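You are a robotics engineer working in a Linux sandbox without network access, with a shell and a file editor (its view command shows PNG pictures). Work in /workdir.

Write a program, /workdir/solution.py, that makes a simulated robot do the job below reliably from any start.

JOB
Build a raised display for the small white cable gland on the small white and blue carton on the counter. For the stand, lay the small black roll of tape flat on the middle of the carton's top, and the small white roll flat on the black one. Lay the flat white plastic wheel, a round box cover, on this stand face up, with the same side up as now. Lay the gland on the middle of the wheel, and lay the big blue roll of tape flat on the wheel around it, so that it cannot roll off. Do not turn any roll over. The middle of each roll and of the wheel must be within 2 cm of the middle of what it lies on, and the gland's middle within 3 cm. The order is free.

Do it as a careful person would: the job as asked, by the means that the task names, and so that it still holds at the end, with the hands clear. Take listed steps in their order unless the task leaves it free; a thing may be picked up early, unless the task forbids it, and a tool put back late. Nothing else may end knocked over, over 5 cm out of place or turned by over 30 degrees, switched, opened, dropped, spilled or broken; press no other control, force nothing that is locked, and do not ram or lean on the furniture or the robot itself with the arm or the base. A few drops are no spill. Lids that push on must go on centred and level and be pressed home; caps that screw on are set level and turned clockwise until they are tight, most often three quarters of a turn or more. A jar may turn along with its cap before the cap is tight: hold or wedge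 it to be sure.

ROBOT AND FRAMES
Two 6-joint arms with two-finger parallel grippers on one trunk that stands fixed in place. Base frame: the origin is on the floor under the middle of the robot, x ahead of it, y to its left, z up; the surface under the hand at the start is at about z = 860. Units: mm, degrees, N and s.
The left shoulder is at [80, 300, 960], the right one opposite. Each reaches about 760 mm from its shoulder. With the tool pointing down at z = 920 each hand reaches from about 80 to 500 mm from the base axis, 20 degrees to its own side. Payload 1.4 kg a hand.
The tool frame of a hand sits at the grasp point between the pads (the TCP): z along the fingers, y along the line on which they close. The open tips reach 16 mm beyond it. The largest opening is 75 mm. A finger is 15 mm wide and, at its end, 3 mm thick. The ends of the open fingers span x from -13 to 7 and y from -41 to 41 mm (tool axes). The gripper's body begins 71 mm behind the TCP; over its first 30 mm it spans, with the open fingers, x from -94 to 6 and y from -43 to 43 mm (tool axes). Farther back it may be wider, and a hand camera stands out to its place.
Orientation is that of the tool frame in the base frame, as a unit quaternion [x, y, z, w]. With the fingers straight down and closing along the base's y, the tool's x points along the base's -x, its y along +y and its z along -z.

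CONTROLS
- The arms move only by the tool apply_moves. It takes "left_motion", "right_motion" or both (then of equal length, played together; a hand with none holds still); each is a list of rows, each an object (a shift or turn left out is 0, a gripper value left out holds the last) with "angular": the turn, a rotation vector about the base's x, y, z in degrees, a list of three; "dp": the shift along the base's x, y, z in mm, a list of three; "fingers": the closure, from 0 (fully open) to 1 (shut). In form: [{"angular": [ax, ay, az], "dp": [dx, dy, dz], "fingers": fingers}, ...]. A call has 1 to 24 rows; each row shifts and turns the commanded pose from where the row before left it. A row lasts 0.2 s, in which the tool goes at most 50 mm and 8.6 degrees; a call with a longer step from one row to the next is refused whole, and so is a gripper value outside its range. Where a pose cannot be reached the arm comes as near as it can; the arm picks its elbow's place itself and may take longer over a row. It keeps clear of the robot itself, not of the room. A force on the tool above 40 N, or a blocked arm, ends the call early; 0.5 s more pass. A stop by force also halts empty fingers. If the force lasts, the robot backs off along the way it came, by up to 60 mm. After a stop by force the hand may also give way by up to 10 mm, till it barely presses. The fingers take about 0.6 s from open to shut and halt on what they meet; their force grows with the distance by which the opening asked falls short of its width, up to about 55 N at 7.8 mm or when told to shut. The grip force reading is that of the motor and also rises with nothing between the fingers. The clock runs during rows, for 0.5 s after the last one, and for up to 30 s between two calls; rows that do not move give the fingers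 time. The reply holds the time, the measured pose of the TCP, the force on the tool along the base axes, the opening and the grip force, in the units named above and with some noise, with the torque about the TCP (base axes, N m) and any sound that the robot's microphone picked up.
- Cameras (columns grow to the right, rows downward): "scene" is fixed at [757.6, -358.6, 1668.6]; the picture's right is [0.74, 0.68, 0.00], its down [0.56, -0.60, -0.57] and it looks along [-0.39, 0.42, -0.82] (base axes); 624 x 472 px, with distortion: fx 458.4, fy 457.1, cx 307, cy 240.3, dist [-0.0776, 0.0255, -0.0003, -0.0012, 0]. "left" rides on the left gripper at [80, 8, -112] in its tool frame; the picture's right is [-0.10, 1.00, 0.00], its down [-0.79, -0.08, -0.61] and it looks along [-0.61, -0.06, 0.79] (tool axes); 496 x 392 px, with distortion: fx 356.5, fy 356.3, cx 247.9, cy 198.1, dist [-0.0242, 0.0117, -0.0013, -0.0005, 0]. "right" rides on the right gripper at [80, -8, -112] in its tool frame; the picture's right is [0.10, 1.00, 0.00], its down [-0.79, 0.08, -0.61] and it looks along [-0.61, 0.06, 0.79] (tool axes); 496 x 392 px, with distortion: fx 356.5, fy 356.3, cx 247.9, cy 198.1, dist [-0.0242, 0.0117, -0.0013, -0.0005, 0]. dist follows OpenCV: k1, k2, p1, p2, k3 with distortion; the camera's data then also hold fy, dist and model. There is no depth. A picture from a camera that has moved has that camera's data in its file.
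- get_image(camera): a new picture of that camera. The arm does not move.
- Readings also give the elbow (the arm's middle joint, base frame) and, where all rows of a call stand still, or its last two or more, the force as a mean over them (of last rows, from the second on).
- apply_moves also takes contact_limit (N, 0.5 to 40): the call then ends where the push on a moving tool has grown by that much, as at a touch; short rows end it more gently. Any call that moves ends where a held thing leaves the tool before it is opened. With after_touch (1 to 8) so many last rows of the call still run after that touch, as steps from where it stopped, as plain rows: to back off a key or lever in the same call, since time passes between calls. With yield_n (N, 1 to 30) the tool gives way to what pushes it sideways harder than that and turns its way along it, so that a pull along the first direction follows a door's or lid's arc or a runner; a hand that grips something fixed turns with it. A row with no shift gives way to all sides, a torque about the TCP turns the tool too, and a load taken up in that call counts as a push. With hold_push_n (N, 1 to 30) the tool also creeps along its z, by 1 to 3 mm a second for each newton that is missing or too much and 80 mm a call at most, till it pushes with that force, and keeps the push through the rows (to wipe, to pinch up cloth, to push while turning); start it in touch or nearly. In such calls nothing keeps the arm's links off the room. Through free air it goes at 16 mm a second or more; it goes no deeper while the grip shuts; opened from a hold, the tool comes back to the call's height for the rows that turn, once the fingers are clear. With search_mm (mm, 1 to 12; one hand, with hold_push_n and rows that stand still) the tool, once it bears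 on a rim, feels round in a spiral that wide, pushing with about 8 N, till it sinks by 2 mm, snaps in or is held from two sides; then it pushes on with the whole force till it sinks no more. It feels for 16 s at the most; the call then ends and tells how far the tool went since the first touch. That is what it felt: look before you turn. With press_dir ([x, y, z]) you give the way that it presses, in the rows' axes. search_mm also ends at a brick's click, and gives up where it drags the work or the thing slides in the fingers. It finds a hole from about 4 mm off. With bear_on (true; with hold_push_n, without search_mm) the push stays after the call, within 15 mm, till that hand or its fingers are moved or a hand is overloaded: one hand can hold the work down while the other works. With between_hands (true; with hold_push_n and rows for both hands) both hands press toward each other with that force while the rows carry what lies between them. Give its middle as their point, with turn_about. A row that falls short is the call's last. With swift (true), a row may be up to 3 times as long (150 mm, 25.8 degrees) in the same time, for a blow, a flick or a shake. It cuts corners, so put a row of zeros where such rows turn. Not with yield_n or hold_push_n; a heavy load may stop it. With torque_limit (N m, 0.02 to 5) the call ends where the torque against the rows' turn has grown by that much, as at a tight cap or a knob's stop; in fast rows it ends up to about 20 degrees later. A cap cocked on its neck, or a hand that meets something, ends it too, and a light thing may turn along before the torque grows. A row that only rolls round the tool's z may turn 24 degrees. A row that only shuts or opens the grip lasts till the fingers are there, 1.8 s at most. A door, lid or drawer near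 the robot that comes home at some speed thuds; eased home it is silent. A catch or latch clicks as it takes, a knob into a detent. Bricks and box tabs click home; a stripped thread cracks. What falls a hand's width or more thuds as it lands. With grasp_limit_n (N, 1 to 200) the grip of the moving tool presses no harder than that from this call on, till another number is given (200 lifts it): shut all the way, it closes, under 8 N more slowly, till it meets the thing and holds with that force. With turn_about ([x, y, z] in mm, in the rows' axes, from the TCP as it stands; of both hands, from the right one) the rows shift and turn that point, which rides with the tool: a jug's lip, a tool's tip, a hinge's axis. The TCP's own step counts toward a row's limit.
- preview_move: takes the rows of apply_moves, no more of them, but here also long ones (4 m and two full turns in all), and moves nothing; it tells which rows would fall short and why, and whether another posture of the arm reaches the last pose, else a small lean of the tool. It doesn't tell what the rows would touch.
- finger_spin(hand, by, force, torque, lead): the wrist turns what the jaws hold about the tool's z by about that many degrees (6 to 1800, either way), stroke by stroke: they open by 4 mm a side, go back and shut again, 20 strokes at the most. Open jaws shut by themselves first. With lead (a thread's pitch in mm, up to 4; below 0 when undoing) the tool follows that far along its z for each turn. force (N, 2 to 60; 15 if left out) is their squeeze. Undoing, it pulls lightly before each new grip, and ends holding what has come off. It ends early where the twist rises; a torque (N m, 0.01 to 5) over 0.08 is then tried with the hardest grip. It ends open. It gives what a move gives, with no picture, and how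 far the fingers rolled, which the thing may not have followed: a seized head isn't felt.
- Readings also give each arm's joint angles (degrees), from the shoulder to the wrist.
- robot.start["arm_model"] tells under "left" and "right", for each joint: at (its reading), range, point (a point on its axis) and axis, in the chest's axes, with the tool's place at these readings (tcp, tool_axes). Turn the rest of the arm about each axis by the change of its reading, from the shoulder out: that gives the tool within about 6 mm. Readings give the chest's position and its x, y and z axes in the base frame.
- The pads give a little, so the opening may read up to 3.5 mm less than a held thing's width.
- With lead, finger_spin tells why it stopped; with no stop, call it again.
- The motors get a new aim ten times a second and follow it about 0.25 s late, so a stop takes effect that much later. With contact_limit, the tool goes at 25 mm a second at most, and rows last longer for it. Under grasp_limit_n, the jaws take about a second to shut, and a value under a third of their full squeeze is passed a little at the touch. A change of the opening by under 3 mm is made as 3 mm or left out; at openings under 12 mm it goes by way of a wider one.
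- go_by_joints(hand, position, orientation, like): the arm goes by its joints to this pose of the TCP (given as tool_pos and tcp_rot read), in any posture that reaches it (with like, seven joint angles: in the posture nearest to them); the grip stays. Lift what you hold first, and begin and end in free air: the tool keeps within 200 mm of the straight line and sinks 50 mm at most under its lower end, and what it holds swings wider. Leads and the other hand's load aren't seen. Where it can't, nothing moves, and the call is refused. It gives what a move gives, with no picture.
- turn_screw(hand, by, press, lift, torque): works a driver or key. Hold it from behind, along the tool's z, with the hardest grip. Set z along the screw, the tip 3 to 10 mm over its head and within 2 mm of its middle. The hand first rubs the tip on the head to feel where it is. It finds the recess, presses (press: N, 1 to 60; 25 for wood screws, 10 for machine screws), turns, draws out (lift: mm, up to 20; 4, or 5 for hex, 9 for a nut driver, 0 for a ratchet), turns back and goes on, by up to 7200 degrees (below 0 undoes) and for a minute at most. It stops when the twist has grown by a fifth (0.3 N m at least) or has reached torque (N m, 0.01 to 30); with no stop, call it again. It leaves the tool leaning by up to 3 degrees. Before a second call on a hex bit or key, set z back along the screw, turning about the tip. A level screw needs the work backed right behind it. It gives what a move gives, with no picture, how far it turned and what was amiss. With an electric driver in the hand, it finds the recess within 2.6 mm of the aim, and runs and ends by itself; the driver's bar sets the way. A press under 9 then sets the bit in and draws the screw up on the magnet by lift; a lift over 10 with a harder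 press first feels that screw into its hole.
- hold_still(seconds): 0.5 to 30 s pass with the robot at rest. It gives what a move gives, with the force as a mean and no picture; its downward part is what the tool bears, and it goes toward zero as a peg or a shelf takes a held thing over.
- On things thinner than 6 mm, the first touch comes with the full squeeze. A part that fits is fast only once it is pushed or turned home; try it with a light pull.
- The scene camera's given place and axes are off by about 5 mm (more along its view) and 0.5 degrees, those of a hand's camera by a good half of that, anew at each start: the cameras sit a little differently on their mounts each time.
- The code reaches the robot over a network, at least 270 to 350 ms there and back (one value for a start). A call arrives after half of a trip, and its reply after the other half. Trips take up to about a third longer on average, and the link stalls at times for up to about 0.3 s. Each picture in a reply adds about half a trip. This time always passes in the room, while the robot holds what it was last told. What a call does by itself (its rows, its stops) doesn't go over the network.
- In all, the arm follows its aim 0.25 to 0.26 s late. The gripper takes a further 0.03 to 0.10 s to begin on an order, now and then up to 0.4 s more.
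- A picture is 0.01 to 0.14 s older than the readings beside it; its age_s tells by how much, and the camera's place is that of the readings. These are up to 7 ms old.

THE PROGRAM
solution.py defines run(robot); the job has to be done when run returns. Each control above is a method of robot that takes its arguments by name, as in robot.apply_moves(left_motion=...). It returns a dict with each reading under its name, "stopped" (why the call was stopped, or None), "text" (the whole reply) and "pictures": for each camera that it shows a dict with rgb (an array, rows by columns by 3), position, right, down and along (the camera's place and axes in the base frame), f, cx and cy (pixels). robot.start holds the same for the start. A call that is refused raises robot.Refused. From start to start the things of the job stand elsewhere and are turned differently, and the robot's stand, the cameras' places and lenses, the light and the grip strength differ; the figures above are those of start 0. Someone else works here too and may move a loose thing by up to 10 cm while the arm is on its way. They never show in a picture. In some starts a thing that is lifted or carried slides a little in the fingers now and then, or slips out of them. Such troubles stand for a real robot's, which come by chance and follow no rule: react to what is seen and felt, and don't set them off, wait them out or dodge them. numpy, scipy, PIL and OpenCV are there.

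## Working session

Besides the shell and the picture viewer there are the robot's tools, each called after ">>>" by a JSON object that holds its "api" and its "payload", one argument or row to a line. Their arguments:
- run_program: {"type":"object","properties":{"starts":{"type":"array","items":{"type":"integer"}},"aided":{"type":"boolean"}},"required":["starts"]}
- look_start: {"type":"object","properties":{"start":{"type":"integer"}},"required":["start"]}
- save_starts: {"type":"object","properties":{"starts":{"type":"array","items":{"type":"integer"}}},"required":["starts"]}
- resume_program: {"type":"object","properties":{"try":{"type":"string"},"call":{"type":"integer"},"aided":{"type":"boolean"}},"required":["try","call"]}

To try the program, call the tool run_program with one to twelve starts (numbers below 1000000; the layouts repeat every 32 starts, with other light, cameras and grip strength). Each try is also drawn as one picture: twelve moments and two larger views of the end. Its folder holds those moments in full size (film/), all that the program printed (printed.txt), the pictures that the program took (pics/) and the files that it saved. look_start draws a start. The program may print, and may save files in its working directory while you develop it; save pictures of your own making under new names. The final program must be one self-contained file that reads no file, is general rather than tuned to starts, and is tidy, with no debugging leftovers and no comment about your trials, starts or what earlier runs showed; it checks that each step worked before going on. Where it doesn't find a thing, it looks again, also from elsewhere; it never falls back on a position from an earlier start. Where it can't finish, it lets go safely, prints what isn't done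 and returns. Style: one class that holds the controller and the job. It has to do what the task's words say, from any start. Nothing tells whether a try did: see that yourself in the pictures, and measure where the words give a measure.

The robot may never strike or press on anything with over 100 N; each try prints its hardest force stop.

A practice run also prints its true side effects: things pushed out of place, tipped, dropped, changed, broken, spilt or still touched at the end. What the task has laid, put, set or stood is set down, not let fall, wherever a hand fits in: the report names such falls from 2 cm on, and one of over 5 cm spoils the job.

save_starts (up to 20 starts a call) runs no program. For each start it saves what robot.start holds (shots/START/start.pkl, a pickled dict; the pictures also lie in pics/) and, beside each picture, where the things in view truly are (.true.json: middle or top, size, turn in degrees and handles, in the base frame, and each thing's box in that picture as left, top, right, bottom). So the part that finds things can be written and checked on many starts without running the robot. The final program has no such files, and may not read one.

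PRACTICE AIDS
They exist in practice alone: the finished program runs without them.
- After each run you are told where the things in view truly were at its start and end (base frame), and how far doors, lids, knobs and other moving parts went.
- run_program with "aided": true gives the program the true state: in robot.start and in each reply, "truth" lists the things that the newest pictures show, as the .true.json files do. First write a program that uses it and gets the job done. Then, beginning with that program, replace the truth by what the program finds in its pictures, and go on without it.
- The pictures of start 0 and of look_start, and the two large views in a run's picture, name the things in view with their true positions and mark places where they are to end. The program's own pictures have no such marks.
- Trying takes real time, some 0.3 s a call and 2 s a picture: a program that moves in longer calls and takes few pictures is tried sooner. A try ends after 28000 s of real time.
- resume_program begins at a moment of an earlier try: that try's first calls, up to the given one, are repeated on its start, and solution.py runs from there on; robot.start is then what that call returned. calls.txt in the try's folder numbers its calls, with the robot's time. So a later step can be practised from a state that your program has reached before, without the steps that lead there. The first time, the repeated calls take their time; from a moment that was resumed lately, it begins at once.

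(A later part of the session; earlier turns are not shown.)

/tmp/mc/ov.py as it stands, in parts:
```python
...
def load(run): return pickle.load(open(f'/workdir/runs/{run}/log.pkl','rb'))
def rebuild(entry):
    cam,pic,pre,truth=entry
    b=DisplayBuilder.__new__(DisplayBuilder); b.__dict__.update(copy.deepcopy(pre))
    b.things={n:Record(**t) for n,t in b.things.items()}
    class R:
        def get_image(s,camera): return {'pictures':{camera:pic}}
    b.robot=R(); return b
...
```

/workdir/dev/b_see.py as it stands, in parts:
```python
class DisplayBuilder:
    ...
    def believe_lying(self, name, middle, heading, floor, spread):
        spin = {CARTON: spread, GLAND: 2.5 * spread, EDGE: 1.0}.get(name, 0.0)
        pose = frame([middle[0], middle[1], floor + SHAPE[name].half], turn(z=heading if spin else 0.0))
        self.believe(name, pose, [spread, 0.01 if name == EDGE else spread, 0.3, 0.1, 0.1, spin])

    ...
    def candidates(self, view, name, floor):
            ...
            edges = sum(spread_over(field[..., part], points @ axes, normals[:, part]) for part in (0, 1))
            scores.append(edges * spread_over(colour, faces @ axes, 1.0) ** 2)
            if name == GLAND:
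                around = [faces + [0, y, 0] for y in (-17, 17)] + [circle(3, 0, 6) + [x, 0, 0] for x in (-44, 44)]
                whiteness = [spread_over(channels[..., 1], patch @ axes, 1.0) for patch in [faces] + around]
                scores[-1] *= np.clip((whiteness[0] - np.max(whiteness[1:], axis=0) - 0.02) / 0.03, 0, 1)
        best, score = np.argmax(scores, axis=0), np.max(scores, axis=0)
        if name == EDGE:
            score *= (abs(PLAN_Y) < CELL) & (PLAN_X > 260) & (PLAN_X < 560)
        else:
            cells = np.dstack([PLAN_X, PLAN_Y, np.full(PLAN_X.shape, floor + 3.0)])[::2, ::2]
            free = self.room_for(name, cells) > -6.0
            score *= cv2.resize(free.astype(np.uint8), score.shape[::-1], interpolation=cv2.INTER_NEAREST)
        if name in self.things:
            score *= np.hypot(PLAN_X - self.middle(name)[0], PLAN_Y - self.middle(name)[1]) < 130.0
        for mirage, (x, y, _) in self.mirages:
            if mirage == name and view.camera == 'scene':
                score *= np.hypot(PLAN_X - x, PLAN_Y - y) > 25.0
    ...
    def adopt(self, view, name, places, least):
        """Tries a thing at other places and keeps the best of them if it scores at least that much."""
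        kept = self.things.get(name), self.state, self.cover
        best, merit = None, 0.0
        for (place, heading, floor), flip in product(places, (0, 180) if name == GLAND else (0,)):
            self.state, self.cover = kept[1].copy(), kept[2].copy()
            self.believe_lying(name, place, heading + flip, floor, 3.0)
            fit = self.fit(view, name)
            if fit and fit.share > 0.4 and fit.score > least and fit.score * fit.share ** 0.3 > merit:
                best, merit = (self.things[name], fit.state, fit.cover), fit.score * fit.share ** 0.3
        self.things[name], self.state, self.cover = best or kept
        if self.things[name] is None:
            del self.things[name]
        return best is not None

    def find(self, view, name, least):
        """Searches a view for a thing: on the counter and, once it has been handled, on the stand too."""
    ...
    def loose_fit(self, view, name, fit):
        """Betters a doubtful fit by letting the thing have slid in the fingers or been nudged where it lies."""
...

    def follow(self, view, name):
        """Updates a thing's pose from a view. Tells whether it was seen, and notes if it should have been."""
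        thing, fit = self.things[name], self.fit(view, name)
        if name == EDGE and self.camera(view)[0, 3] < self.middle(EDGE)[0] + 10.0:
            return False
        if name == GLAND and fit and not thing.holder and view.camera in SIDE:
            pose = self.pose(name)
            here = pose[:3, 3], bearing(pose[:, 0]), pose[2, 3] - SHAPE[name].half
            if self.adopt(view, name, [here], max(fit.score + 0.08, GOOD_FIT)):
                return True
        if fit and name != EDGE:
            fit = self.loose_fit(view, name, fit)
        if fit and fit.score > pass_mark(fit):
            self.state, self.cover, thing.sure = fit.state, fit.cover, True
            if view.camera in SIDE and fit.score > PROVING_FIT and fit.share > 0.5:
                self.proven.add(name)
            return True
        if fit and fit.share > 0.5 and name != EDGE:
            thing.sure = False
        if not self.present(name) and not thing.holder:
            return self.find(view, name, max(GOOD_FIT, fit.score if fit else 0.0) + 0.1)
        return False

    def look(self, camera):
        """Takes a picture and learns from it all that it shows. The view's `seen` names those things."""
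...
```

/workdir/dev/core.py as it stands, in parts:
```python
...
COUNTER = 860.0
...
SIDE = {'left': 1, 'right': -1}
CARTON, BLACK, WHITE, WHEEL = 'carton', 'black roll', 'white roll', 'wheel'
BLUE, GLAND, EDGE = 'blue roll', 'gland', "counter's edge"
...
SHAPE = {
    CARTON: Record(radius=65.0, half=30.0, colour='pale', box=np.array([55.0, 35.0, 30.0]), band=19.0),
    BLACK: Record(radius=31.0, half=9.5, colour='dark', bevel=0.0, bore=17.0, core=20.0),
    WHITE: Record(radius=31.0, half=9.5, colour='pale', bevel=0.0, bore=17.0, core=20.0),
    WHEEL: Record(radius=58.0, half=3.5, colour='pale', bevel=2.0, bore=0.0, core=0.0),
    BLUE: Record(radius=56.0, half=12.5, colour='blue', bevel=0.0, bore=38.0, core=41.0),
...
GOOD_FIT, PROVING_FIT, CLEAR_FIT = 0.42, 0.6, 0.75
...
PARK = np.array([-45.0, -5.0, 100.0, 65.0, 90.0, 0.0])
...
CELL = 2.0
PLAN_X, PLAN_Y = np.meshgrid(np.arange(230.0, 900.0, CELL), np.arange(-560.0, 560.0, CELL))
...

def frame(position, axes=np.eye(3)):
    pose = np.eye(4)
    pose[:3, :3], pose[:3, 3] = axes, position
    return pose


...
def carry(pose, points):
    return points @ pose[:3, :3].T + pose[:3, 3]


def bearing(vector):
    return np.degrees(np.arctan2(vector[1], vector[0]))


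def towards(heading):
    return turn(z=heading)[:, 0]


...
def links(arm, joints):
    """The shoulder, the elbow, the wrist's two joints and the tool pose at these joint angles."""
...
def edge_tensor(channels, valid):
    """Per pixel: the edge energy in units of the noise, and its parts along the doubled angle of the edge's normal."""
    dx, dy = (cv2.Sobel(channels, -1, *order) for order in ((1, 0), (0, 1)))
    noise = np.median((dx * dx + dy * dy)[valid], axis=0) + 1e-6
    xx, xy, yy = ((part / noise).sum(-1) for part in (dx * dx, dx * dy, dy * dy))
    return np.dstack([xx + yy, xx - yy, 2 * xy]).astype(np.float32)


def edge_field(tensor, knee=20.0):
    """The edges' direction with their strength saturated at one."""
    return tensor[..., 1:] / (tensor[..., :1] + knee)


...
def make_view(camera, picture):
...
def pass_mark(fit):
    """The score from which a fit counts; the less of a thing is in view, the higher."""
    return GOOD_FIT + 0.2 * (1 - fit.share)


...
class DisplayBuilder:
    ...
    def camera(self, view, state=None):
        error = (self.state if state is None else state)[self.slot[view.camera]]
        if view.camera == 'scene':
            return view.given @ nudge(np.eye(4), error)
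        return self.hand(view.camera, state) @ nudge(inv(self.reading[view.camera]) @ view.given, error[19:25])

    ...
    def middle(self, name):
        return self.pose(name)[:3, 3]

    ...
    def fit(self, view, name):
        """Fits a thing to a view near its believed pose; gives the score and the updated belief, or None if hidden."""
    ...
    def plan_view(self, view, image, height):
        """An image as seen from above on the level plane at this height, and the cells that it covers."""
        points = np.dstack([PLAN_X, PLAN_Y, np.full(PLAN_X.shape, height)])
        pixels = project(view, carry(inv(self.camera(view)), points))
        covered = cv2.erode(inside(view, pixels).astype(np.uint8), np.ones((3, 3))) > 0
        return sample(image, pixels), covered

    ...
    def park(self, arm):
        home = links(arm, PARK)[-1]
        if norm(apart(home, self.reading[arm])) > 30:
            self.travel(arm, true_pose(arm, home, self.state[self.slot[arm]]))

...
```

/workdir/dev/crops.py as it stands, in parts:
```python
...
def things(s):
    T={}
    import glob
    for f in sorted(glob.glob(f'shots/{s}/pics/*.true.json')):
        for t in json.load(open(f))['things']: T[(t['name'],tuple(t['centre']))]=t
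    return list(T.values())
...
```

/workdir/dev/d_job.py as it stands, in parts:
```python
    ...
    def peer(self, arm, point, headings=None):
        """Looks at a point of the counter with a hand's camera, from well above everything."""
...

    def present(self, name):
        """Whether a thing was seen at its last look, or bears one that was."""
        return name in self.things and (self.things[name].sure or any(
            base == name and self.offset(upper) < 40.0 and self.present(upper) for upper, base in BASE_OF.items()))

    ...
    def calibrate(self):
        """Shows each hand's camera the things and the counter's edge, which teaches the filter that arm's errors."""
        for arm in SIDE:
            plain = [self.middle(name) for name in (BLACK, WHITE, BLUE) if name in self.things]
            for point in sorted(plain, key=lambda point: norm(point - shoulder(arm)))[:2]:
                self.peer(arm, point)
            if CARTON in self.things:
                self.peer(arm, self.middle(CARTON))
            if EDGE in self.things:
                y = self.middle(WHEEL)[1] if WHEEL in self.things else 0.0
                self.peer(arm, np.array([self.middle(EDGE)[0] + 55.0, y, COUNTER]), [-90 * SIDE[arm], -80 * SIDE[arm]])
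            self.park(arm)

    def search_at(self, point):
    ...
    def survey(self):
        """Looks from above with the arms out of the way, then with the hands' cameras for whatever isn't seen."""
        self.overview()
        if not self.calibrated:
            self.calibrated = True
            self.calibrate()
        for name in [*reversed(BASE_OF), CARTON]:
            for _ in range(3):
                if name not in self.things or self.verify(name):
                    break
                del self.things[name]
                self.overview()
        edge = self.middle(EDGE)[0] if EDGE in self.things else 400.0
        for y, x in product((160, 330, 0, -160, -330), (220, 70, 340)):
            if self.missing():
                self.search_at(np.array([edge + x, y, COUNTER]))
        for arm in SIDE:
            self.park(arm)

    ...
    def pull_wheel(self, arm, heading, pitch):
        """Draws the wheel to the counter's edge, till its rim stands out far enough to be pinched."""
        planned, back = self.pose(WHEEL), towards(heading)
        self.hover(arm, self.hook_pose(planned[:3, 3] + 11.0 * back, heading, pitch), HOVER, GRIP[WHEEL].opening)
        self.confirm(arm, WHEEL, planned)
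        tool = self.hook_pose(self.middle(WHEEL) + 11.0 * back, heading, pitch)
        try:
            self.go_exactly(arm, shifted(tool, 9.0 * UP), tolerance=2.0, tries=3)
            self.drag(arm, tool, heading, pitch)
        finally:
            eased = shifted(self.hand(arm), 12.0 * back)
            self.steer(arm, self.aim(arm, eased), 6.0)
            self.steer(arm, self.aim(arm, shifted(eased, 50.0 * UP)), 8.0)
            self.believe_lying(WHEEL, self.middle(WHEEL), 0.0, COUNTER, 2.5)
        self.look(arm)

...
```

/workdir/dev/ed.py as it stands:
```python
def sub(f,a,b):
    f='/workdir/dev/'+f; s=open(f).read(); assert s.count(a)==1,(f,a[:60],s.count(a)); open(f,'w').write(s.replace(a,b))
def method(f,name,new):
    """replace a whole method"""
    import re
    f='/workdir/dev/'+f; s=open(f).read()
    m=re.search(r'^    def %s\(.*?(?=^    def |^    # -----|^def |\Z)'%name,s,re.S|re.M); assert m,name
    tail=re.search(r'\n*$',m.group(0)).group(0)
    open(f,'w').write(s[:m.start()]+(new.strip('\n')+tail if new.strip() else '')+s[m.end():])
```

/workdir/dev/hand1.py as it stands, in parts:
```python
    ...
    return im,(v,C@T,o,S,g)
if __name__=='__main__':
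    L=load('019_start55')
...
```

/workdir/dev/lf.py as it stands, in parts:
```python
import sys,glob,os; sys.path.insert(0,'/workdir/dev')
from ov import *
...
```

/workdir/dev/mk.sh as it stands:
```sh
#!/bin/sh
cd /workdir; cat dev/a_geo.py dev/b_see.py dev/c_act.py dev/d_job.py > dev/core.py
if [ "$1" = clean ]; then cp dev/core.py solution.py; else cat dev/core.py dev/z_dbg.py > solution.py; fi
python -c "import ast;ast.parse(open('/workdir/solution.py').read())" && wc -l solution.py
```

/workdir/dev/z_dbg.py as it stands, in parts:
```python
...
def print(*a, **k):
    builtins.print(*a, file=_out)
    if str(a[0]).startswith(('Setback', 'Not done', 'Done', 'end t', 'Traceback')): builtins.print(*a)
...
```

```bash
cd /workdir; cat > dev/edges.py <<'E'
import sys,glob,json,pickle,os; sys.path.insert(0,'/workdir/dev')
from core import *
from PIL import Image
start=pickle.load(open(sorted(glob.glob('/workdir/shots/*/start.pkl'))[0],'rb'))
def builder():
    class R: pass
    R.start=start; b=DisplayBuilder(R())
    for a in SIDE: b.reading[a]=links(a,PARK)[-1]
    return b
def pic(f):
    p=json.load(open(f)); p['rgb']=np.array(Image.open(f[:-4]+'png').convert('RGB')); return p
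def profile(b,view):
    channels,covered=b.plan_view(view,view.channels,COUNTER)
    field=cv2.GaussianBlur(edge_field(edge_tensor(channels,covered))*covered[...,None],(0,0),0.7)
    best=np.zeros(PLAN_X.shape[1])
    ys=np.arange(-400,400,4.)
    for h in np.arange(-6,6.1,.75):
        X=(PLAN_X[0][None]-np.tan(np.radians(h))*ys[:,None]-230)/CELL; Y=np.tile((ys[:,None]+560)/CELL,(1,X.shape[1]))
        f=cv2.remap(field[...,0],X.astype(np.float32),Y.astype(np.float32),cv2.INTER_LINEAR); c=cv2.remap(covered.astype(np.float32),X.astype(np.float32),Y.astype(np.float32),cv2.INTER_LINEAR)
        best=np.maximum(best,f.sum(0)/np.maximum(c.sum(0),60))
    return best
if __name__=='__main__':
    seen=set()
    for r in sorted(glob.glob('/workdir/runs/0[23]*_start*')):
        k=r.split('start')[-1]
        fs=[f for f in sorted(glob.glob(r+'/pics/*scene.json')) if '/000' not in f]
        if k in seen or not fs or '027' in r: continue
        seen.add(k); b=builder(); p=pic(fs[0]); v=make_view('scene',p); s=profile(b,v); x=PLAN_X[0]
        pk=[i for i in range(1,170) if s[i]>=s[max(i-4,0):i+5].max() and s[i]>0.13]
        print(k,'cam%d'%p['position'][0],' '.join('%d:%.2f'%(x[i],s[i]) for i in pk).replace('0.','.'))
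E
python dev/edges.py
```

```text
32 cam684 386:.94
51 cam611 394:.96 432:.16 512:.20 544:.24
53 cam830 440:.90 478:.15 520:.14 566:.13
87 cam764 392:.95 430:.21 456:.23 490:.15
33 cam702 436:.97 508:.15 532:.14 546:.15 564:.16
34 cam616 352:.95 450:.16 526:.14 556:.15
35 cam196 248:.23 282:.62 324:.72 346:.85 480:.17
36 cam682 394:.98 508:.25
37 cam777 388:.94 528:.13 542:.16
39 cam611 390:.93 428:.16 514:.16
40 cam87 248:.83 282:.31 306:.47 336:.78 488:.13
41 cam151 288:.57 308:.27 348:.53 388:.88
44 cam725 446:.97 474:.23
58 cam199 336:.49 358:.28 396:.59 444:.89
64 cam332 372:.90 392:.88 514:.19
69 cam708 362:.14 392:.98 534:.32
72 cam294 326:.91 338:.77 488:.25 520:.15
76 cam613 438:.95 510:.20 550:.15
100 cam534 394:.95 522:.22 564:.16
101 cam245 320:.51 360:.72 376:.89
102 cam671 332:.92 374:.13 462:.23
103 cam404 392:.98 522:.17
104 cam604 348:.91 490:.20 534:.14
105 cam330 368:.86 386:.85
106 cam667 402:.91 438:.24 542:.23 560:.24
107 cam563 374:.96 410:.26 504:.15
108 cam810 440:.94 496:.18
109 cam560 324:.15 396:.94
110 cam597 406:.95 470:.20 484:.21
111 cam636 390:.94 428:.20 500:.17 532:.16
112 cam185 284:.55 304:.32 332:.57 346:.78
113 cam338 352:.93 380:.30 498:.24 520:.18
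114 cam537 382:.96 522:.17
115 cam746 402:.96 544:.18
116 cam723 322:.18 352:.96 386:.23
117 cam415 438:.98 566:.15
118 cam144 282:.48 348:.52 398:.82
119 cam533 232:.15 378:.94 442:.23
120 cam655 336:.97 374:.21 476:.17 498:.16
121 cam555 338:.95 466:.22 484:.23 514:.13 540:.20
122 cam831 436:.95 550:.21
123 cam190 316:.96 348:.43 362:.52 374:.54 394:.88
124 cam595 342:.97 462:.26 488:.24
125 cam537 358:.20 388:.93 422:.15
126 cam714 388:.93 516:.19
127 cam757 236:.73 360:.90 446:.14 458:.14 498:.20
128 cam609 392:.97 514:.20 556:.15
129 cam260 372:.54 396:.42 418:.58 448:.86
130 cam603 344:.96 548:.14
131 cam414 320:.24 346:.96 482:.15 502:.16
```

```bash
cd /workdir; cat > dev/edges2.py <<'E'
import sys,glob,os; sys.path.insert(0,'/workdir/dev')
from ov import *
for r in sorted(glob.glob('/workdir/runs/0[23]*_start*/log.pkl')):
    name=r.split('/')[-2]; L=load(name); out=[]
    for i,e in enumerate(L):
        if e[0]=='scene' or EDGE not in e[2]['things']: continue
        b=rebuild(e); v=make_view(e[0],e[1]); c=b.camera(v)
        if c[0,3]<b.middle(EDGE)[0]+10: continue
        f=b.fit(v,EDGE)
        if f: out.append('%d%s:%.2f/%.2f(%+.0f)'%(i,e[0][0],f.score,f.share,(f.state-b.state)[b.slot[EDGE][0]]))
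    print(name[4:],' '.join(out[:7]).replace('0.','.'))
E
python dev/edges2.py
```

```text
start32 4l:.99/.41(-1) 8r:.99/.69(+0)
start51 4l:.99/.35(-3) 8r:.97/.76(+0)
start53 4l:.99/.39(-3)
start87 4l:.99/.40(-4) 8r:.99/.74(+0)
start33 4l:.99/.40(-2)
start34 4l:.99/.42(-3) 8r:.99/.72(-0)
start35 4l:.99/.48(-7) 8r:.99/.65(+0)
start36 4l:.99/.45(-5) 8r:.99/.65(+0)
start37 4l:.99/.40(-1) 8r:.99/.71(-0)
start39 4l:.99/.48(-1) 8r:.99/.62(+0)
start40 
start41 4l:.99/.43(-1) 8r:.99/.70(+0)
start44 8r:.99/.71(+0)
start58 4l:.99/.40(+1)
start64 4l:.99/.40(-8) 8r:.97/.72(+0)
start69 4l:.99/.41(-3) 8r:.99/.71(+0)
start72 
start76 8r:.99/.70(+2)
start115 4l:.99/.36(-1) 8r:.98/.75(+0)
start123 4l:.98/.34(+41) 8r:.06/.78(+1)
```

```bash
cd /workdir/dev; python - <<'E'
from ed import *
sub('b_see.py', """            score *= (abs(PLAN_Y) < CELL) & (PLAN_X > 260) & (PLAN_X < 560)
""", """            # Lines on the cabinet's front and on the floor appear farther out, so the innermost one is the edge.
            score *= (abs(PLAN_Y) < CELL) & (PLAN_X > 260) & (PLAN_X < 560)
            score *= PLAN_X > PLAN_X[score >= 0.6 * score.max()].max() - 3 * CELL
""")
method('b_see.py', 'follow', '''    def follow(self, view, name):
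        """Updates a thing's pose from a view. Tells whether it was seen, and notes if it should have been."""
        thing, fit = self.things[name], self.fit(view, name)
        if name == EDGE and self.camera(view)[0, 3] < self.middle(EDGE)[0] + 10.0:
            return False
        if name == GLAND and fit and not thing.holder and view.camera in SIDE:
            pose = self.pose(name)
            here = pose[:3, 3], bearing(pose[:, 0]), pose[2, 3] - SHAPE[name].half
            if self.adopt(view, name, [here], max(fit.score + 0.08, GOOD_FIT)):
                return True
        if fit and name != EDGE:
            fit = self.loose_fit(view, name, fit)
        in_view = fit and fit.share > (0.25 if name == EDGE else 0.5)
        if fit and fit.score > pass_mark(fit):
            self.state, self.cover, thing.sure = fit.state, fit.cover, True
            if view.camera in SIDE and fit.score > PROVING_FIT and in_view:
                self.proven.add(name)
            return True
        if in_view and not (name == EDGE and name in self.proven):
            thing.sure = False
        if not self.present(name) and not thing.holder:
            return self.find(view, name, max(GOOD_FIT, fit.score if fit else 0.0) + 0.1)
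        return False
''')
sub('b_see.py', """            if fit and fit.share > 0.4 and fit.score > least and fit.score * fit.share ** 0.3 > merit:
""", """            in_view = fit and fit.share > (0.25 if name == EDGE else 0.4)
            if in_view and fit.score > least and fit.score * fit.share ** 0.3 > merit:
""")
sub('d_job.py', """            if EDGE in self.things:
                y = self.middle(WHEEL)[1] if WHEEL in self.things else 0.0
                self.peer(arm, np.array([self.middle(EDGE)[0] + 55.0, y, COUNTER]), [-90 * SIDE[arm], -80 * SIDE[arm]])
            self.park(arm)
""", """            if EDGE in self.things:
                self.look_along_edge(arm)
            self.park(arm)
""")
sub('d_job.py', """    def present(self, name):""", """    def look_along_edge(self, arm):
        \"\"\"Looks at the counter's edge from over the wheel, where the counter hides all that is below it.\"\"\"
        edge = self.middle(EDGE)
        x, y, _ = self.middle(WHEEL) if WHEEL in self.things else edge
        point = np.array([np.clip(x, edge[0] + 80.0, edge[0] + 130.0), y, COUNTER])
        self.peer(arm, point, [-heading * SIDE[arm] for heading in (90, 80)])

    def present(self, name):""")
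sub('d_job.py', """        edge = self.middle(EDGE)[0] if EDGE in self.things else 400.0
""", """        for arm in SIDE:
            if EDGE in self.things and EDGE not in self.proven:
                self.park('left' if arm == 'right' else 'right')
                self.look_along_edge(arm)
        edge = self.middle(EDGE)[0] if EDGE in self.things else 400.0
""")
sub('d_job.py', """        planned, back = self.pose(WHEEL), towards(heading)
""", """        if EDGE not in self.proven:
            raise RuntimeError(f"the {EDGE} wasn't seen from close by")
        planned, back = self.pose(WHEEL), towards(heading)
""")
E
cd ..; dev/mk.sh; cat > dev/edges3.py <<'E'
import sys; sys.path.insert(0,'/workdir/dev')
from edges import *
seen=set(); out=[]
for r in sorted(glob.glob('/workdir/runs/0[23]*_start*')):
    k=r.split('start')[-1]
    fs=[f for f in sorted(glob.glob(r+'/pics/*scene.json')) if '/000' not in f]
    if k in seen or not fs or '027' in r: continue
    seen.add(k); b=builder(); v=make_view('scene',pic(fs[0])); ok=b.find(v,EDGE,GOOD_FIT+.1); s=profile(b,v); x=PLAN_X[0]
    true=max(x[i] for i in range(1,170) if s[i]>=s[max(i-4,0):i+5].max() and s[i]>0.7)
    out.append('%s:%+.0f'%(k,b.middle(EDGE)[0]-true) if ok else k+':NONE')
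print(' '.join(out))
# viewpoints
for edge in (325,340,390,440,460):
    for y in (-270,-170,-70,30):
        row=[]
        for arm in SIDE:
            b=builder(); b.believe_lying(EDGE,[edge,0],0,COUNTER,3); b.believe_lying(WHEEL,[edge+80,y],0,COUNTER,3)
            got=[]; b.travel=lambda a,p,g: got.append(p); b.look=lambda a:None; b.look_along_edge(arm)
            row.append('%4.0f'%(carry(got[0],np.array([80,8*SIDE[arm],-112.]))[0]-edge) if got else 'none')
        print(edge,y,*row,end=' | ')
    print()
E
python dev/edges3.py
```

```text
1546 solution.py
32:-0 51:-0 53:-2 87:-2 33:-0 34:-0 35:-0 36:-0 37:-0 39:-0 40:+8 41:+2 44:-0 58:+2 64:-0 69:-0 72:-11 76:-0 100:-0 101:+8 102:-0 103:-0 104:-0 105:+0 106:-0 107:-0 108:-2 109:-0 110:-0 111:-0 112:+4 113:-0 114:-0 115:-0 116:-0 117:-0 118:+0 119:-0 120:-0 121:-0 122:-2 123:-0 124:-0 125:-0 126:-0 127:-2 128:-0 129:-0 130:-0 131:-0
325 -270   34 none | 325 -170   88   55 | 325 -70   88   88 | 325 30   88   88 | 
340 -270   34 none | 340 -170   88   55 | 340 -70   55   88 | 340 30   88   88 | 
390 -270   22 none | 390 -170   34 none | 390 -70   45   55 | 390 30   55   45 | 
440 -270 none none | 440 -170   22 none | 440 -70   34 none | 440 30   45   45 | 
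460 -270 none none | 460 -170   22 none | 460 -70 none none | 460 30 none none | 
```

```bash
cd /workdir; cat > /tmp/vp.py <<'E'
import sys; sys.path.insert(0,'/workdir/dev')
from edges import *
for edge in (320,390,440,470):
  for dx in (55,80):
    row=[]
    for y in (-300,-200,-100,0,100,200):
        arm='left'; b=builder(); b.believe_lying(EDGE,[edge,0],0,COUNTER,3)
        got=[]; b.travel=lambda a,p,g: got.append(p); b.look=lambda a:None; b.peer(arm,np.array([edge+dx,y,COUNTER]),[-90,-80,-72])
        if got:
            c=carry(got[0],np.array([80,8,-112.])); row.append('y%d: %3.0f h%.0f p%.0f'%(y,c[0]-edge,bearing(got[0][:,2]),np.degrees(np.arcsin(-got[0][2,2]))))
        else: row.append('y%d: none'%y)
    print(edge,dx,' | '.join(row))
E
python /tmp/vp.py
```

```text
320 55 y-300:  63 h-90 p48 | y-200:  63 h-90 p55 | y-100:  63 h-90 p65 | y0:  63 h-90 p65 | y100:  63 h-90 p65 | y200:  30 h-80 p65
320 80 y-300:  34 h-80 p48 | y-200:  88 h-90 p55 | y-100:  88 h-90 p65 | y0:  88 h-90 p65 | y100:  88 h-90 p65 | y200:  55 h-80 p65
390 55 y-300: -33 h-72 p48 | y-200: -13 h-72 p55 | y-100:   3 h-72 p65 | y0:  30 h-80 p65 | y100:  30 h-80 p65 | y200:   3 h-72 p65
390 80 y-300:  22 h-80 p42 | y-200:  34 h-80 p48 | y-100:  45 h-80 p55 | y0:  55 h-80 p65 | y100:  55 h-80 p65 | y200:  28 h-72 p65
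440 55 y-300:  -3 h-80 p42 | y-200:   9 h-80 p48 | y-100:  20 h-80 p55 | y0:   3 h-72 p65 | y100:   3 h-72 p65 | y200: none
440 80 y-300: -30 h-72 p42 | y-200:  -8 h-72 p48 | y-100:  12 h-72 p55 | y0:  45 h-80 p55 | y100:  12 h-72 p55 | y200: none
470 55 y-300: -55 h-72 p42 | y-200: -33 h-72 p48 | y-100: -13 h-72 p55 | y0: -13 h-72 p55 | y100: -13 h-72 p55 | y200: none
470 80 y-300: none | y-200: -30 h-72 p42 | y-100:  -8 h-72 p48 | y0:  12 h-72 p55 | y100:  12 h-72 p55 | y200: none
```

```bash
cd /workdir; wc -l dev/*.py; cat dev/mk.sh; cat dev/d_job.py
```

```text
   442 dev/a_geo.py
   327 dev/b_see.py
   363 dev/c_act.py
  1461 dev/core.py
  1341 dev/core_b.py
  1378 dev/core_c.py
  1339 dev/core_old.py
    17 dev/crops.py
    13 dev/crown.py
   329 dev/d_job.py
    20 dev/dbgfit.py
    15 dev/e1.py
    20 dev/e2.py
    32 dev/e3.py
    28 dev/e4.py
    53 dev/e5.py
    22 dev/e6.py
     9 dev/ed.py
    30 dev/edges.py
    11 dev/edges2.py
    21 dev/edges3.py
    24 dev/fing.py
    15 dev/g1.py
    15 dev/g2.py
    18 dev/gl1.py
    17 dev/gl2.py
    23 dev/gl3.py
    47 dev/gl4.py
    22 dev/gl5.py
  1445 dev/good_v23.py
    19 dev/hand1.py
    20 dev/kin0.py
    10 dev/l1.py
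    31 dev/l2.py
    14 dev/l3.py
    38 dev/l4.py
    35 dev/l5.py
    18 dev/l6.py
    20 dev/lf.py
   113 dev/lib0.py
    37 dev/mc.py
    10 dev/mont.py
    18 dev/moves.py
    23 dev/nudges.py
    35 dev/ov.py
    17 dev/pinch.py
    17 dev/proj0.py
    26 dev/replay.py
     9 dev/showpics.py
     9 dev/summ.py
    27 dev/t1.py
    17 dev/t2.py
    28 dev/t3.py
    21 dev/t4.py
    32 dev/tip.py
    12 dev/tip2.py
    48 dev/tip3.py
    13 dev/tip4.py
    71 dev/vis0.py
    85 dev/z_dbg.py
    17 dev/z_fault.py
    24 dev/z_trace.py
  9811 total
#!/bin/sh
cd /workdir; cat dev/a_geo.py dev/b_see.py dev/c_act.py dev/d_job.py > dev/core.py
if [ "$1" = clean ]; then cp dev/core.py solution.py; else cat dev/core.py dev/z_dbg.py > solution.py; fi
python -c "import ast;ast.parse(open('/workdir/solution.py').read())" && wc -l solution.py

    # ---------------------------------------------------------------- looking around

    def peer(self, arm, point, headings=None):
        """Looks at a point of the counter with a hand's camera, from well above everything."""
        ahead = bearing(point - shoulder(arm))
        for (away, pitch), heading in product(((170, 65), (200, 55), (260, 48), (330, 42), (220, 75)),
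                                              headings or (ahead, ahead + 25, ahead - 25)):
            axes = attitude(heading, pitch)
            pose = frame(np.r_[point[:2], COUNTER] - away * axes[:, 2], axes)
            if joint_room(joints_for(arm, self.aim(arm, pose))) > 3 and self.clearance(arm, [pose], OPEN)[0] > 45:
                self.travel(arm, pose, OPEN)
                self.look(arm)
                return

    def look_along_edge(self, arm):
        """Looks at the counter's edge from over the wheel, where the counter hides all that is below it."""
        edge = self.middle(EDGE)
        x, y, _ = self.middle(WHEEL) if WHEEL in self.things else edge
        point = np.array([np.clip(x, edge[0] + 80.0, edge[0] + 130.0), y, COUNTER])
        self.peer(arm, point, [-heading * SIDE[arm] for heading in (90, 80)])

    def present(self, name):
        """Whether a thing was seen at its last look, or bears one that was."""
        return name in self.things and (self.things[name].sure or any(
            base == name and self.offset(upper) < 40.0 and self.present(upper) for upper, base in BASE_OF.items()))

    def missing(self):
        return [name for name in SEARCH_ORDER if not self.present(name)]

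    def calibrate(self):
        """Shows each hand's camera the things and the counter's edge, which teaches the filter that arm's errors."""
        for arm in SIDE:
            plain = [self.middle(name) for name in (BLACK, WHITE, BLUE) if name in self.things]
            for point in sorted(plain, key=lambda point: norm(point - shoulder(arm)))[:2]:
                self.peer(arm, point)
            if CARTON in self.things:
                self.peer(arm, self.middle(CARTON))
            if EDGE in self.things:
                self.look_along_edge(arm)
            self.park(arm)

    def search_at(self, point):
        arm, other = ('left', 'right') if point[1] >= 0 else ('right', 'left')
        self.park(other)
        self.peer(arm, point)

    def overview(self):
        for arm in SIDE:
            self.park(arm)
        view = self.look('scene')
        if EDGE in self.things:
            self.map_obstacles(view)

    def verify(self, name):
        """Whether a thing is there; a hand's camera has a close look unless that is beyond doubt."""
        if not self.present(name) or name not in self.proven:
            self.search_at(self.middle(name))
        if not self.present(name) and name not in self.proven:
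            self.mirages.append((name, self.middle(name)))
        return self.present(name)

    def survey(self):
        """Looks from above with the arms out of the way, then with the hands' cameras for whatever isn't seen."""
        self.overview()
        if not self.calibrated:
            self.calibrated = True
            self.calibrate()
        for name in [*reversed(BASE_OF), CARTON]:
            for _ in range(3):
                if name not in self.things or self.verify(name):
                    break
                del self.things[name]
                self.overview()
        for arm in SIDE:
            if EDGE in self.things and EDGE not in self.proven:
                self.park('left' if arm == 'right' else 'right')
                self.look_along_edge(arm)
        edge = self.middle(EDGE)[0] if EDGE in self.things else 400.0
        for y, x in product((160, 330, 0, -160, -330), (220, 70, 340)):
            if self.missing():
                self.search_at(np.array([edge + x, y, COUNTER]))
        for arm in SIDE:
            self.park(arm)

    def confirm(self, arm, name, planned):
        """Looks at the thing under the hand; gives the motion that takes its planned pose to where it is seen."""
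        if name not in self.look(arm).seen and name not in self.look('scene').seen:
            self.things[name].sure = False
            raise RuntimeError(f"the {name} wasn't seen under the hand")
        now = self.pose(name)
        spin = (bearing(now[:, 0]) - bearing(planned[:, 0]) + 90.0) % 180.0 - 90.0
        if norm(now[:3, 3] - planned[:3, 3]) > 14.0 or abs(spin) > 15.0:
            raise RuntimeError(f"the {name} wasn't where it had been seen")
        return frame(now[:3, 3], turn(z=spin)) @ frame(-planned[:3, 3])

    # ---------------------------------------------------------------- handling

    def go_exactly(self, arm, pose, speed=8.0, **options):
        self.glide(arm, pose, speed)
        return self.settle(arm, pose, **options)

    def hover(self, arm, pose, height, gap=None):
        above = self.within_reach(arm, shifted(pose, height * UP))
        self.travel(arm, above, gap)
        self.settle(arm, above, tolerance=2.5, tries=3)

    def leave(self, arm, name):
        """Takes the open hand away from a thing."""
        if name == WHEEL:
            tool = self.hand(arm)
            self.glide(arm, shifted(tool, -(WHEEL_BITE + 25.0) * tool[:3, 2]), 6.0)
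        self.rise(arm, 30.0, 6.0)
        self.rise(arm, 30.0)

    def squeezed(self, arm, name):
        """The pose in the tool frame that a thing takes as the pads close on it."""
        grip, pad = inv(self.hand(arm)) @ self.pose(name), np.array([0.0, 0.0, 8.0])
        if name == WHEEL:
            pad = min(carry(grip, circle(SHAPE[name].radius, -SHAPE[name].half, 72)), key=norm)
        axis = grip[:3, 0 if name == GLAND else 2]
        wanted = axis * ([0, 1, 0] if name == WHEEL else [1, 0, 1])
        grip = frame(pad, turn(*np.degrees(np.cross(axis, wanted / norm(wanted))))) @ frame(-pad) @ grip
        grip[1, 3] = np.sign(grip[1, 3]) * (SHAPE[name].radius - self.gap[arm] / 2 - 1.0) if name == BLUE else 0.0
        return grip

    def pick(self, arm, name, grip):
        """Takes a thing, checks that it is held and lifts it."""
        planned, how = self.pose(name), GRIP[name]
        start = self.way_out(name, planned @ grip)[0] if name == WHEEL else planned @ grip
        self.hover(arm, start, HOVER + (10.0 if name == WHEEL else 0.0), how.opening)
        tool = self.confirm(arm, name, planned) @ planned @ grip
        if name == WHEEL:
            self.go_exactly(arm, self.way_out(name, tool)[0], tolerance=2.0)
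            tool = self.confirm(arm, name, planned) @ planned @ grip
        else:
            self.go_exactly(arm, shifted(tool, (2 * SHAPE[name].half - 2.0) * UP))
        floor = self.top(self.support_of(name))
        self.handled.add(name)
        self.origin[arm] = tool, floor
        try:
            if self.go_exactly(arm, tool, 6.0) > 7.0:
                raise RuntimeError(f"the fingers didn't get round the {name}")
            self.set_fingers(arm, 0.0, grasp_limit_n=how.force)
            if not how.held[0] < self.gap[arm] < how.held[1]:
                raise RuntimeError(f"the fingers didn't close on the {name}")
        except RuntimeError:
            self.set_fingers(arm, how.opening)
            self.believe_lying(name, self.middle(name), bearing(self.pose(name)[:, 0]), floor, 6.0)
            self.leave(arm, name)
            raise
        shift = 4.0 if name == WHEEL else 2.0
        self.believe(name, self.squeezed(arm, name), [shift, 1.0, shift, 2.0, 2.0, 2.0], arm)
        self.rise(arm, 45.0, 7.0)

    def check_load(self, arm, name):
        """Measures how the thing sits in the fingers, since it may have slid; names all that was seen meanwhile."""
        slot = self.slot[name]
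        self.cover[slot, slot] += np.square([2.0, 0.4, 2.0, 1.0, 2.0, 1.0])
        return self.look('scene').seen | self.look(arm).seen

    def release(self, arm, name, floor):
        pose = self.pose(name)
        self.believe_lying(name, pose[:3, 3], bearing(pose[:, 0]), floor, 3.0)
        self.set_fingers(arm, min(OPEN, self.gap[arm] + GRIP[name].release))
        self.leave(arm, name)
        self.look(arm)

    def lay(self, arm, name, spot=None):
        """Sets the held thing down in its place on the stand, or on a given spot of the counter."""
        base = BASE_OF[name] if spot is None else EDGE
        high, low = (42.0, 29.0) if name == GLAND and spot is None else (30.0, 11.0)

        def target():
            return self.place_for(name) if spot is None else spot

        def tool_pose():
            return self.laying_pose(arm, name, self.grip_on(name), target(), style)

        ready = False
        for attempt in range(4):
            style = self.best_laying(arm, name, self.grip_on(name), target(), base)[1]
            if style is None:
                raise RuntimeError(f"the {name} can't be set down the way it is held")
            if ready and norm(apart(shifted(tool_pose(), high * UP), self.hand(arm))[:2]) < 25.0:
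                break
            self.hover(arm, tool_pose(), high + 15.0 * (attempt > 0 and not ready))
            seen = self.check_load(arm, name)
            stand = {CARTON} | {other for other in BASE_OF if self.offset(other) < np.inf}
            ready = spot is not None or (self.present(base) and bool(seen & stand))
        else:
            raise RuntimeError(f"the {base} wasn't seen under the {name}")
        self.go_exactly(arm, self.within_reach(arm, shifted(tool_pose(), low * UP)))
        self.check_load(arm, name)
        if not self.present(base) or norm(apart(tool_pose(), self.hand(arm))[:2]) > 20.0:
            raise RuntimeError(f"the {base} wasn't where it had been seen")
        tool = tool_pose()
        for height in (low, low / 2) if low > 20.0 else (low,):
            self.go_exactly(arm, self.within_reach(arm, shifted(tool, height * UP)), 5.0, tolerance=1.5, tries=4)
        if self.touch_down(arm, shifted(tool, -0.5 * UP)) > 12.0:
            self.rise(arm, 20.0, 6.0)
            raise RuntimeError(f'the {name} met something on its way down')
        self.release(arm, name, target()[2])

    def drag(self, arm, tool, heading, pitch):
        """Slides the fingertips lightly over the counter, stroke by stroke, with the wheel before them."""
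        back, hook = towards(heading), self.hook_pose(np.zeros(3), heading, pitch)[:3, 3]
        self.glide(arm, shifted(tool, -3.0 * UP), 4.0)
        lead = apart(self.command[arm], self.aim(arm, tool))
        for _ in range(16):
            left = (self.inset() - WHEEL_INSET) / back[0]
            if left < 2.0:
                return
            lead[2] = max(lead[2] - np.clip(self.hand(arm)[2, 3] - tool[2, 3] - 1.0, 0.0, 3.0), -14.0)
            self.steer(arm, nudge(self.aim(arm, tool), lead), 4.0)
            tool = shifted(tool, -back * min(0.8 * left + 1.0, 30.0))
            self.steer(arm, nudge(self.aim(arm, tool), lead), 4.0)
            hooked = self.hand(arm)[:3, 3] - hook
            pushed = min((hooked - self.middle(WHEEL)) @ back, 0.0)
            self.believe_lying(WHEEL, self.middle(WHEEL) + pushed * back, 0.0, COUNTER, 4.0)
            if WHEEL not in self.look(arm).seen and WHEEL not in self.look('scene').seen:
                raise RuntimeError("the wheel wasn't seen at the fingers")
            if (hooked - self.middle(WHEEL)) @ back < -8.0 or norm(apart(tool, self.hand(arm))[:2]) > 30.0:
                break
        if not self.overhanging():
            raise RuntimeError("the wheel didn't follow the fingers")

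    def pull_wheel(self, arm, heading, pitch):
        """Draws the wheel to the counter's edge, till its rim stands out far enough to be pinched."""
        if EDGE not in self.proven:
            raise RuntimeError(f"the {EDGE} wasn't seen from close by")
        planned, back = self.pose(WHEEL), towards(heading)
        self.hover(arm, self.hook_pose(planned[:3, 3] + 11.0 * back, heading, pitch), HOVER, GRIP[WHEEL].opening)
        self.confirm(arm, WHEEL, planned)
        tool = self.hook_pose(self.middle(WHEEL) + 11.0 * back, heading, pitch)
        try:
            self.go_exactly(arm, shifted(tool, 9.0 * UP), tolerance=2.0, tries=3)
            self.drag(arm, tool, heading, pitch)
        finally:
            eased = shifted(self.hand(arm), 12.0 * back)
            self.steer(arm, self.aim(arm, eased), 6.0)
            self.steer(arm, self.aim(arm, shifted(eased, 50.0 * UP)), 8.0)
            self.believe_lying(WHEEL, self.middle(WHEEL), 0.0, COUNTER, 2.5)
        self.look(arm)

    def put_back(self, arm):
        """Sets the held thing down where it was taken from."""
        name, (tool, floor) = self.held_by(arm), self.origin[arm]
        lowest = carry(tool @ self.grip_on(name), underside(name))[:, 2].min()
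        tool = shifted(tool, max(floor - lowest - 1.0, 0.0) * UP)
        self.hover(arm, tool, HOVER)
        self.go_exactly(arm, shifted(tool, 10.0 * UP), 5.0, tolerance=2.0, tries=3)
        self.touch_down(arm, tool)
        self.release(arm, name, floor)

    def advance(self, name):
        """Makes the next move towards having the thing in its place."""
        if name != WHEEL:
            step = self.plan(name)
        elif self.support_of(WHEEL) == EDGE and not self.overhanging():
            step, pull = None, self.plan_pull()
            if pull:
                return self.pull_wheel(*pull)
        else:
            _, arm, grip = self.plan_pinch()
            step = self.plan_room(CARTON, CROWDING) or arm and (WHEEL, arm, grip, None)
        step = step or self.plan_room(name, {other: SHAPE[other].radius + 150.0 for other in BASE_OF})
        if not step:
            raise RuntimeError(f'no way was found to move the {name}')
        name, arm, grip, spot = step
        self.pick(arm, name, grip)
        self.lay(arm, name, spot)

    # ---------------------------------------------------------------- the job

    def offset(self, name):
        """How far a thing's middle is from that of its base; infinite if it doesn't lie on it."""
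        base = BASE_OF[name]
        if name not in self.things or base not in self.things or self.things[name].holder:
            return np.inf
        if abs(self.middle(name)[2] - SHAPE[name].half - self.top(base)) > 3.0:
            return np.inf
        return norm((self.middle(name) - self.middle(base))[:2])

    def undone(self):
        """The things that aren't in place, lowest first. The top one is held to a closer measure."""
        placed = [name for name in BASE_OF if self.offset(name) < np.inf]
        limits = {name: 30.0 if name == GLAND else 15.0 if placed[-1:] == [name] else 20.0 for name in BASE_OF}
        return [name for name in BASE_OF if self.offset(name) > limits[name]]

    def clear_hands(self):
        """Leaves both hands empty and above the things."""
        for arm in SIDE:
            if self.held_by(arm):
                self.put_back(arm)
            if self.hand(arm)[2, 3] < COUNTER + 130.0:
                self.rise(arm, COUNTER + 140.0 - self.hand(arm)[2, 3], 15.0)

    def next_thing(self):
        """The lowest thing that isn't in place and bears no other, if there is one."""
        bearers = {base for upper, base in BASE_OF.items() if self.offset(upper) < 40.0}
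        return next((name for name in self.undone() if name not in bearers), None)

    def build(self):
        """Looks round and makes one move, over and over, till the display stands or too much has gone wrong."""
        setbacks = 0
        for count in range(MOST_MOVES + 4):
            try:
                self.clear_hands()
                self.survey()
                name = self.next_thing()
                if name is None or setbacks >= MOST_SETBACKS or count >= MOST_MOVES:
                    break
                lost = [other for other in self.missing() if other in (EDGE, CARTON, name, BASE_OF[name])]
                if lost:
                    setbacks += 2
                    raise RuntimeError(f"the {lost[0]} wasn't found")
                self.advance(name)
            except (RuntimeError, LookupError, ValueError, self.robot.Refused) as trouble:
                setbacks += 1
                print(f'Setback: {trouble}.')
        for name in self.undone():
            print(f'Not done: the {name} is not in its place on the {BASE_OF[name]}.')
        if not self.undone():
            print('Done. Off the middle: ' + ', '.join(f'{name} {self.offset(name):.0f} mm' for name in BASE_OF) + '.')


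def run(robot):
    DisplayBuilder(robot).build()
```

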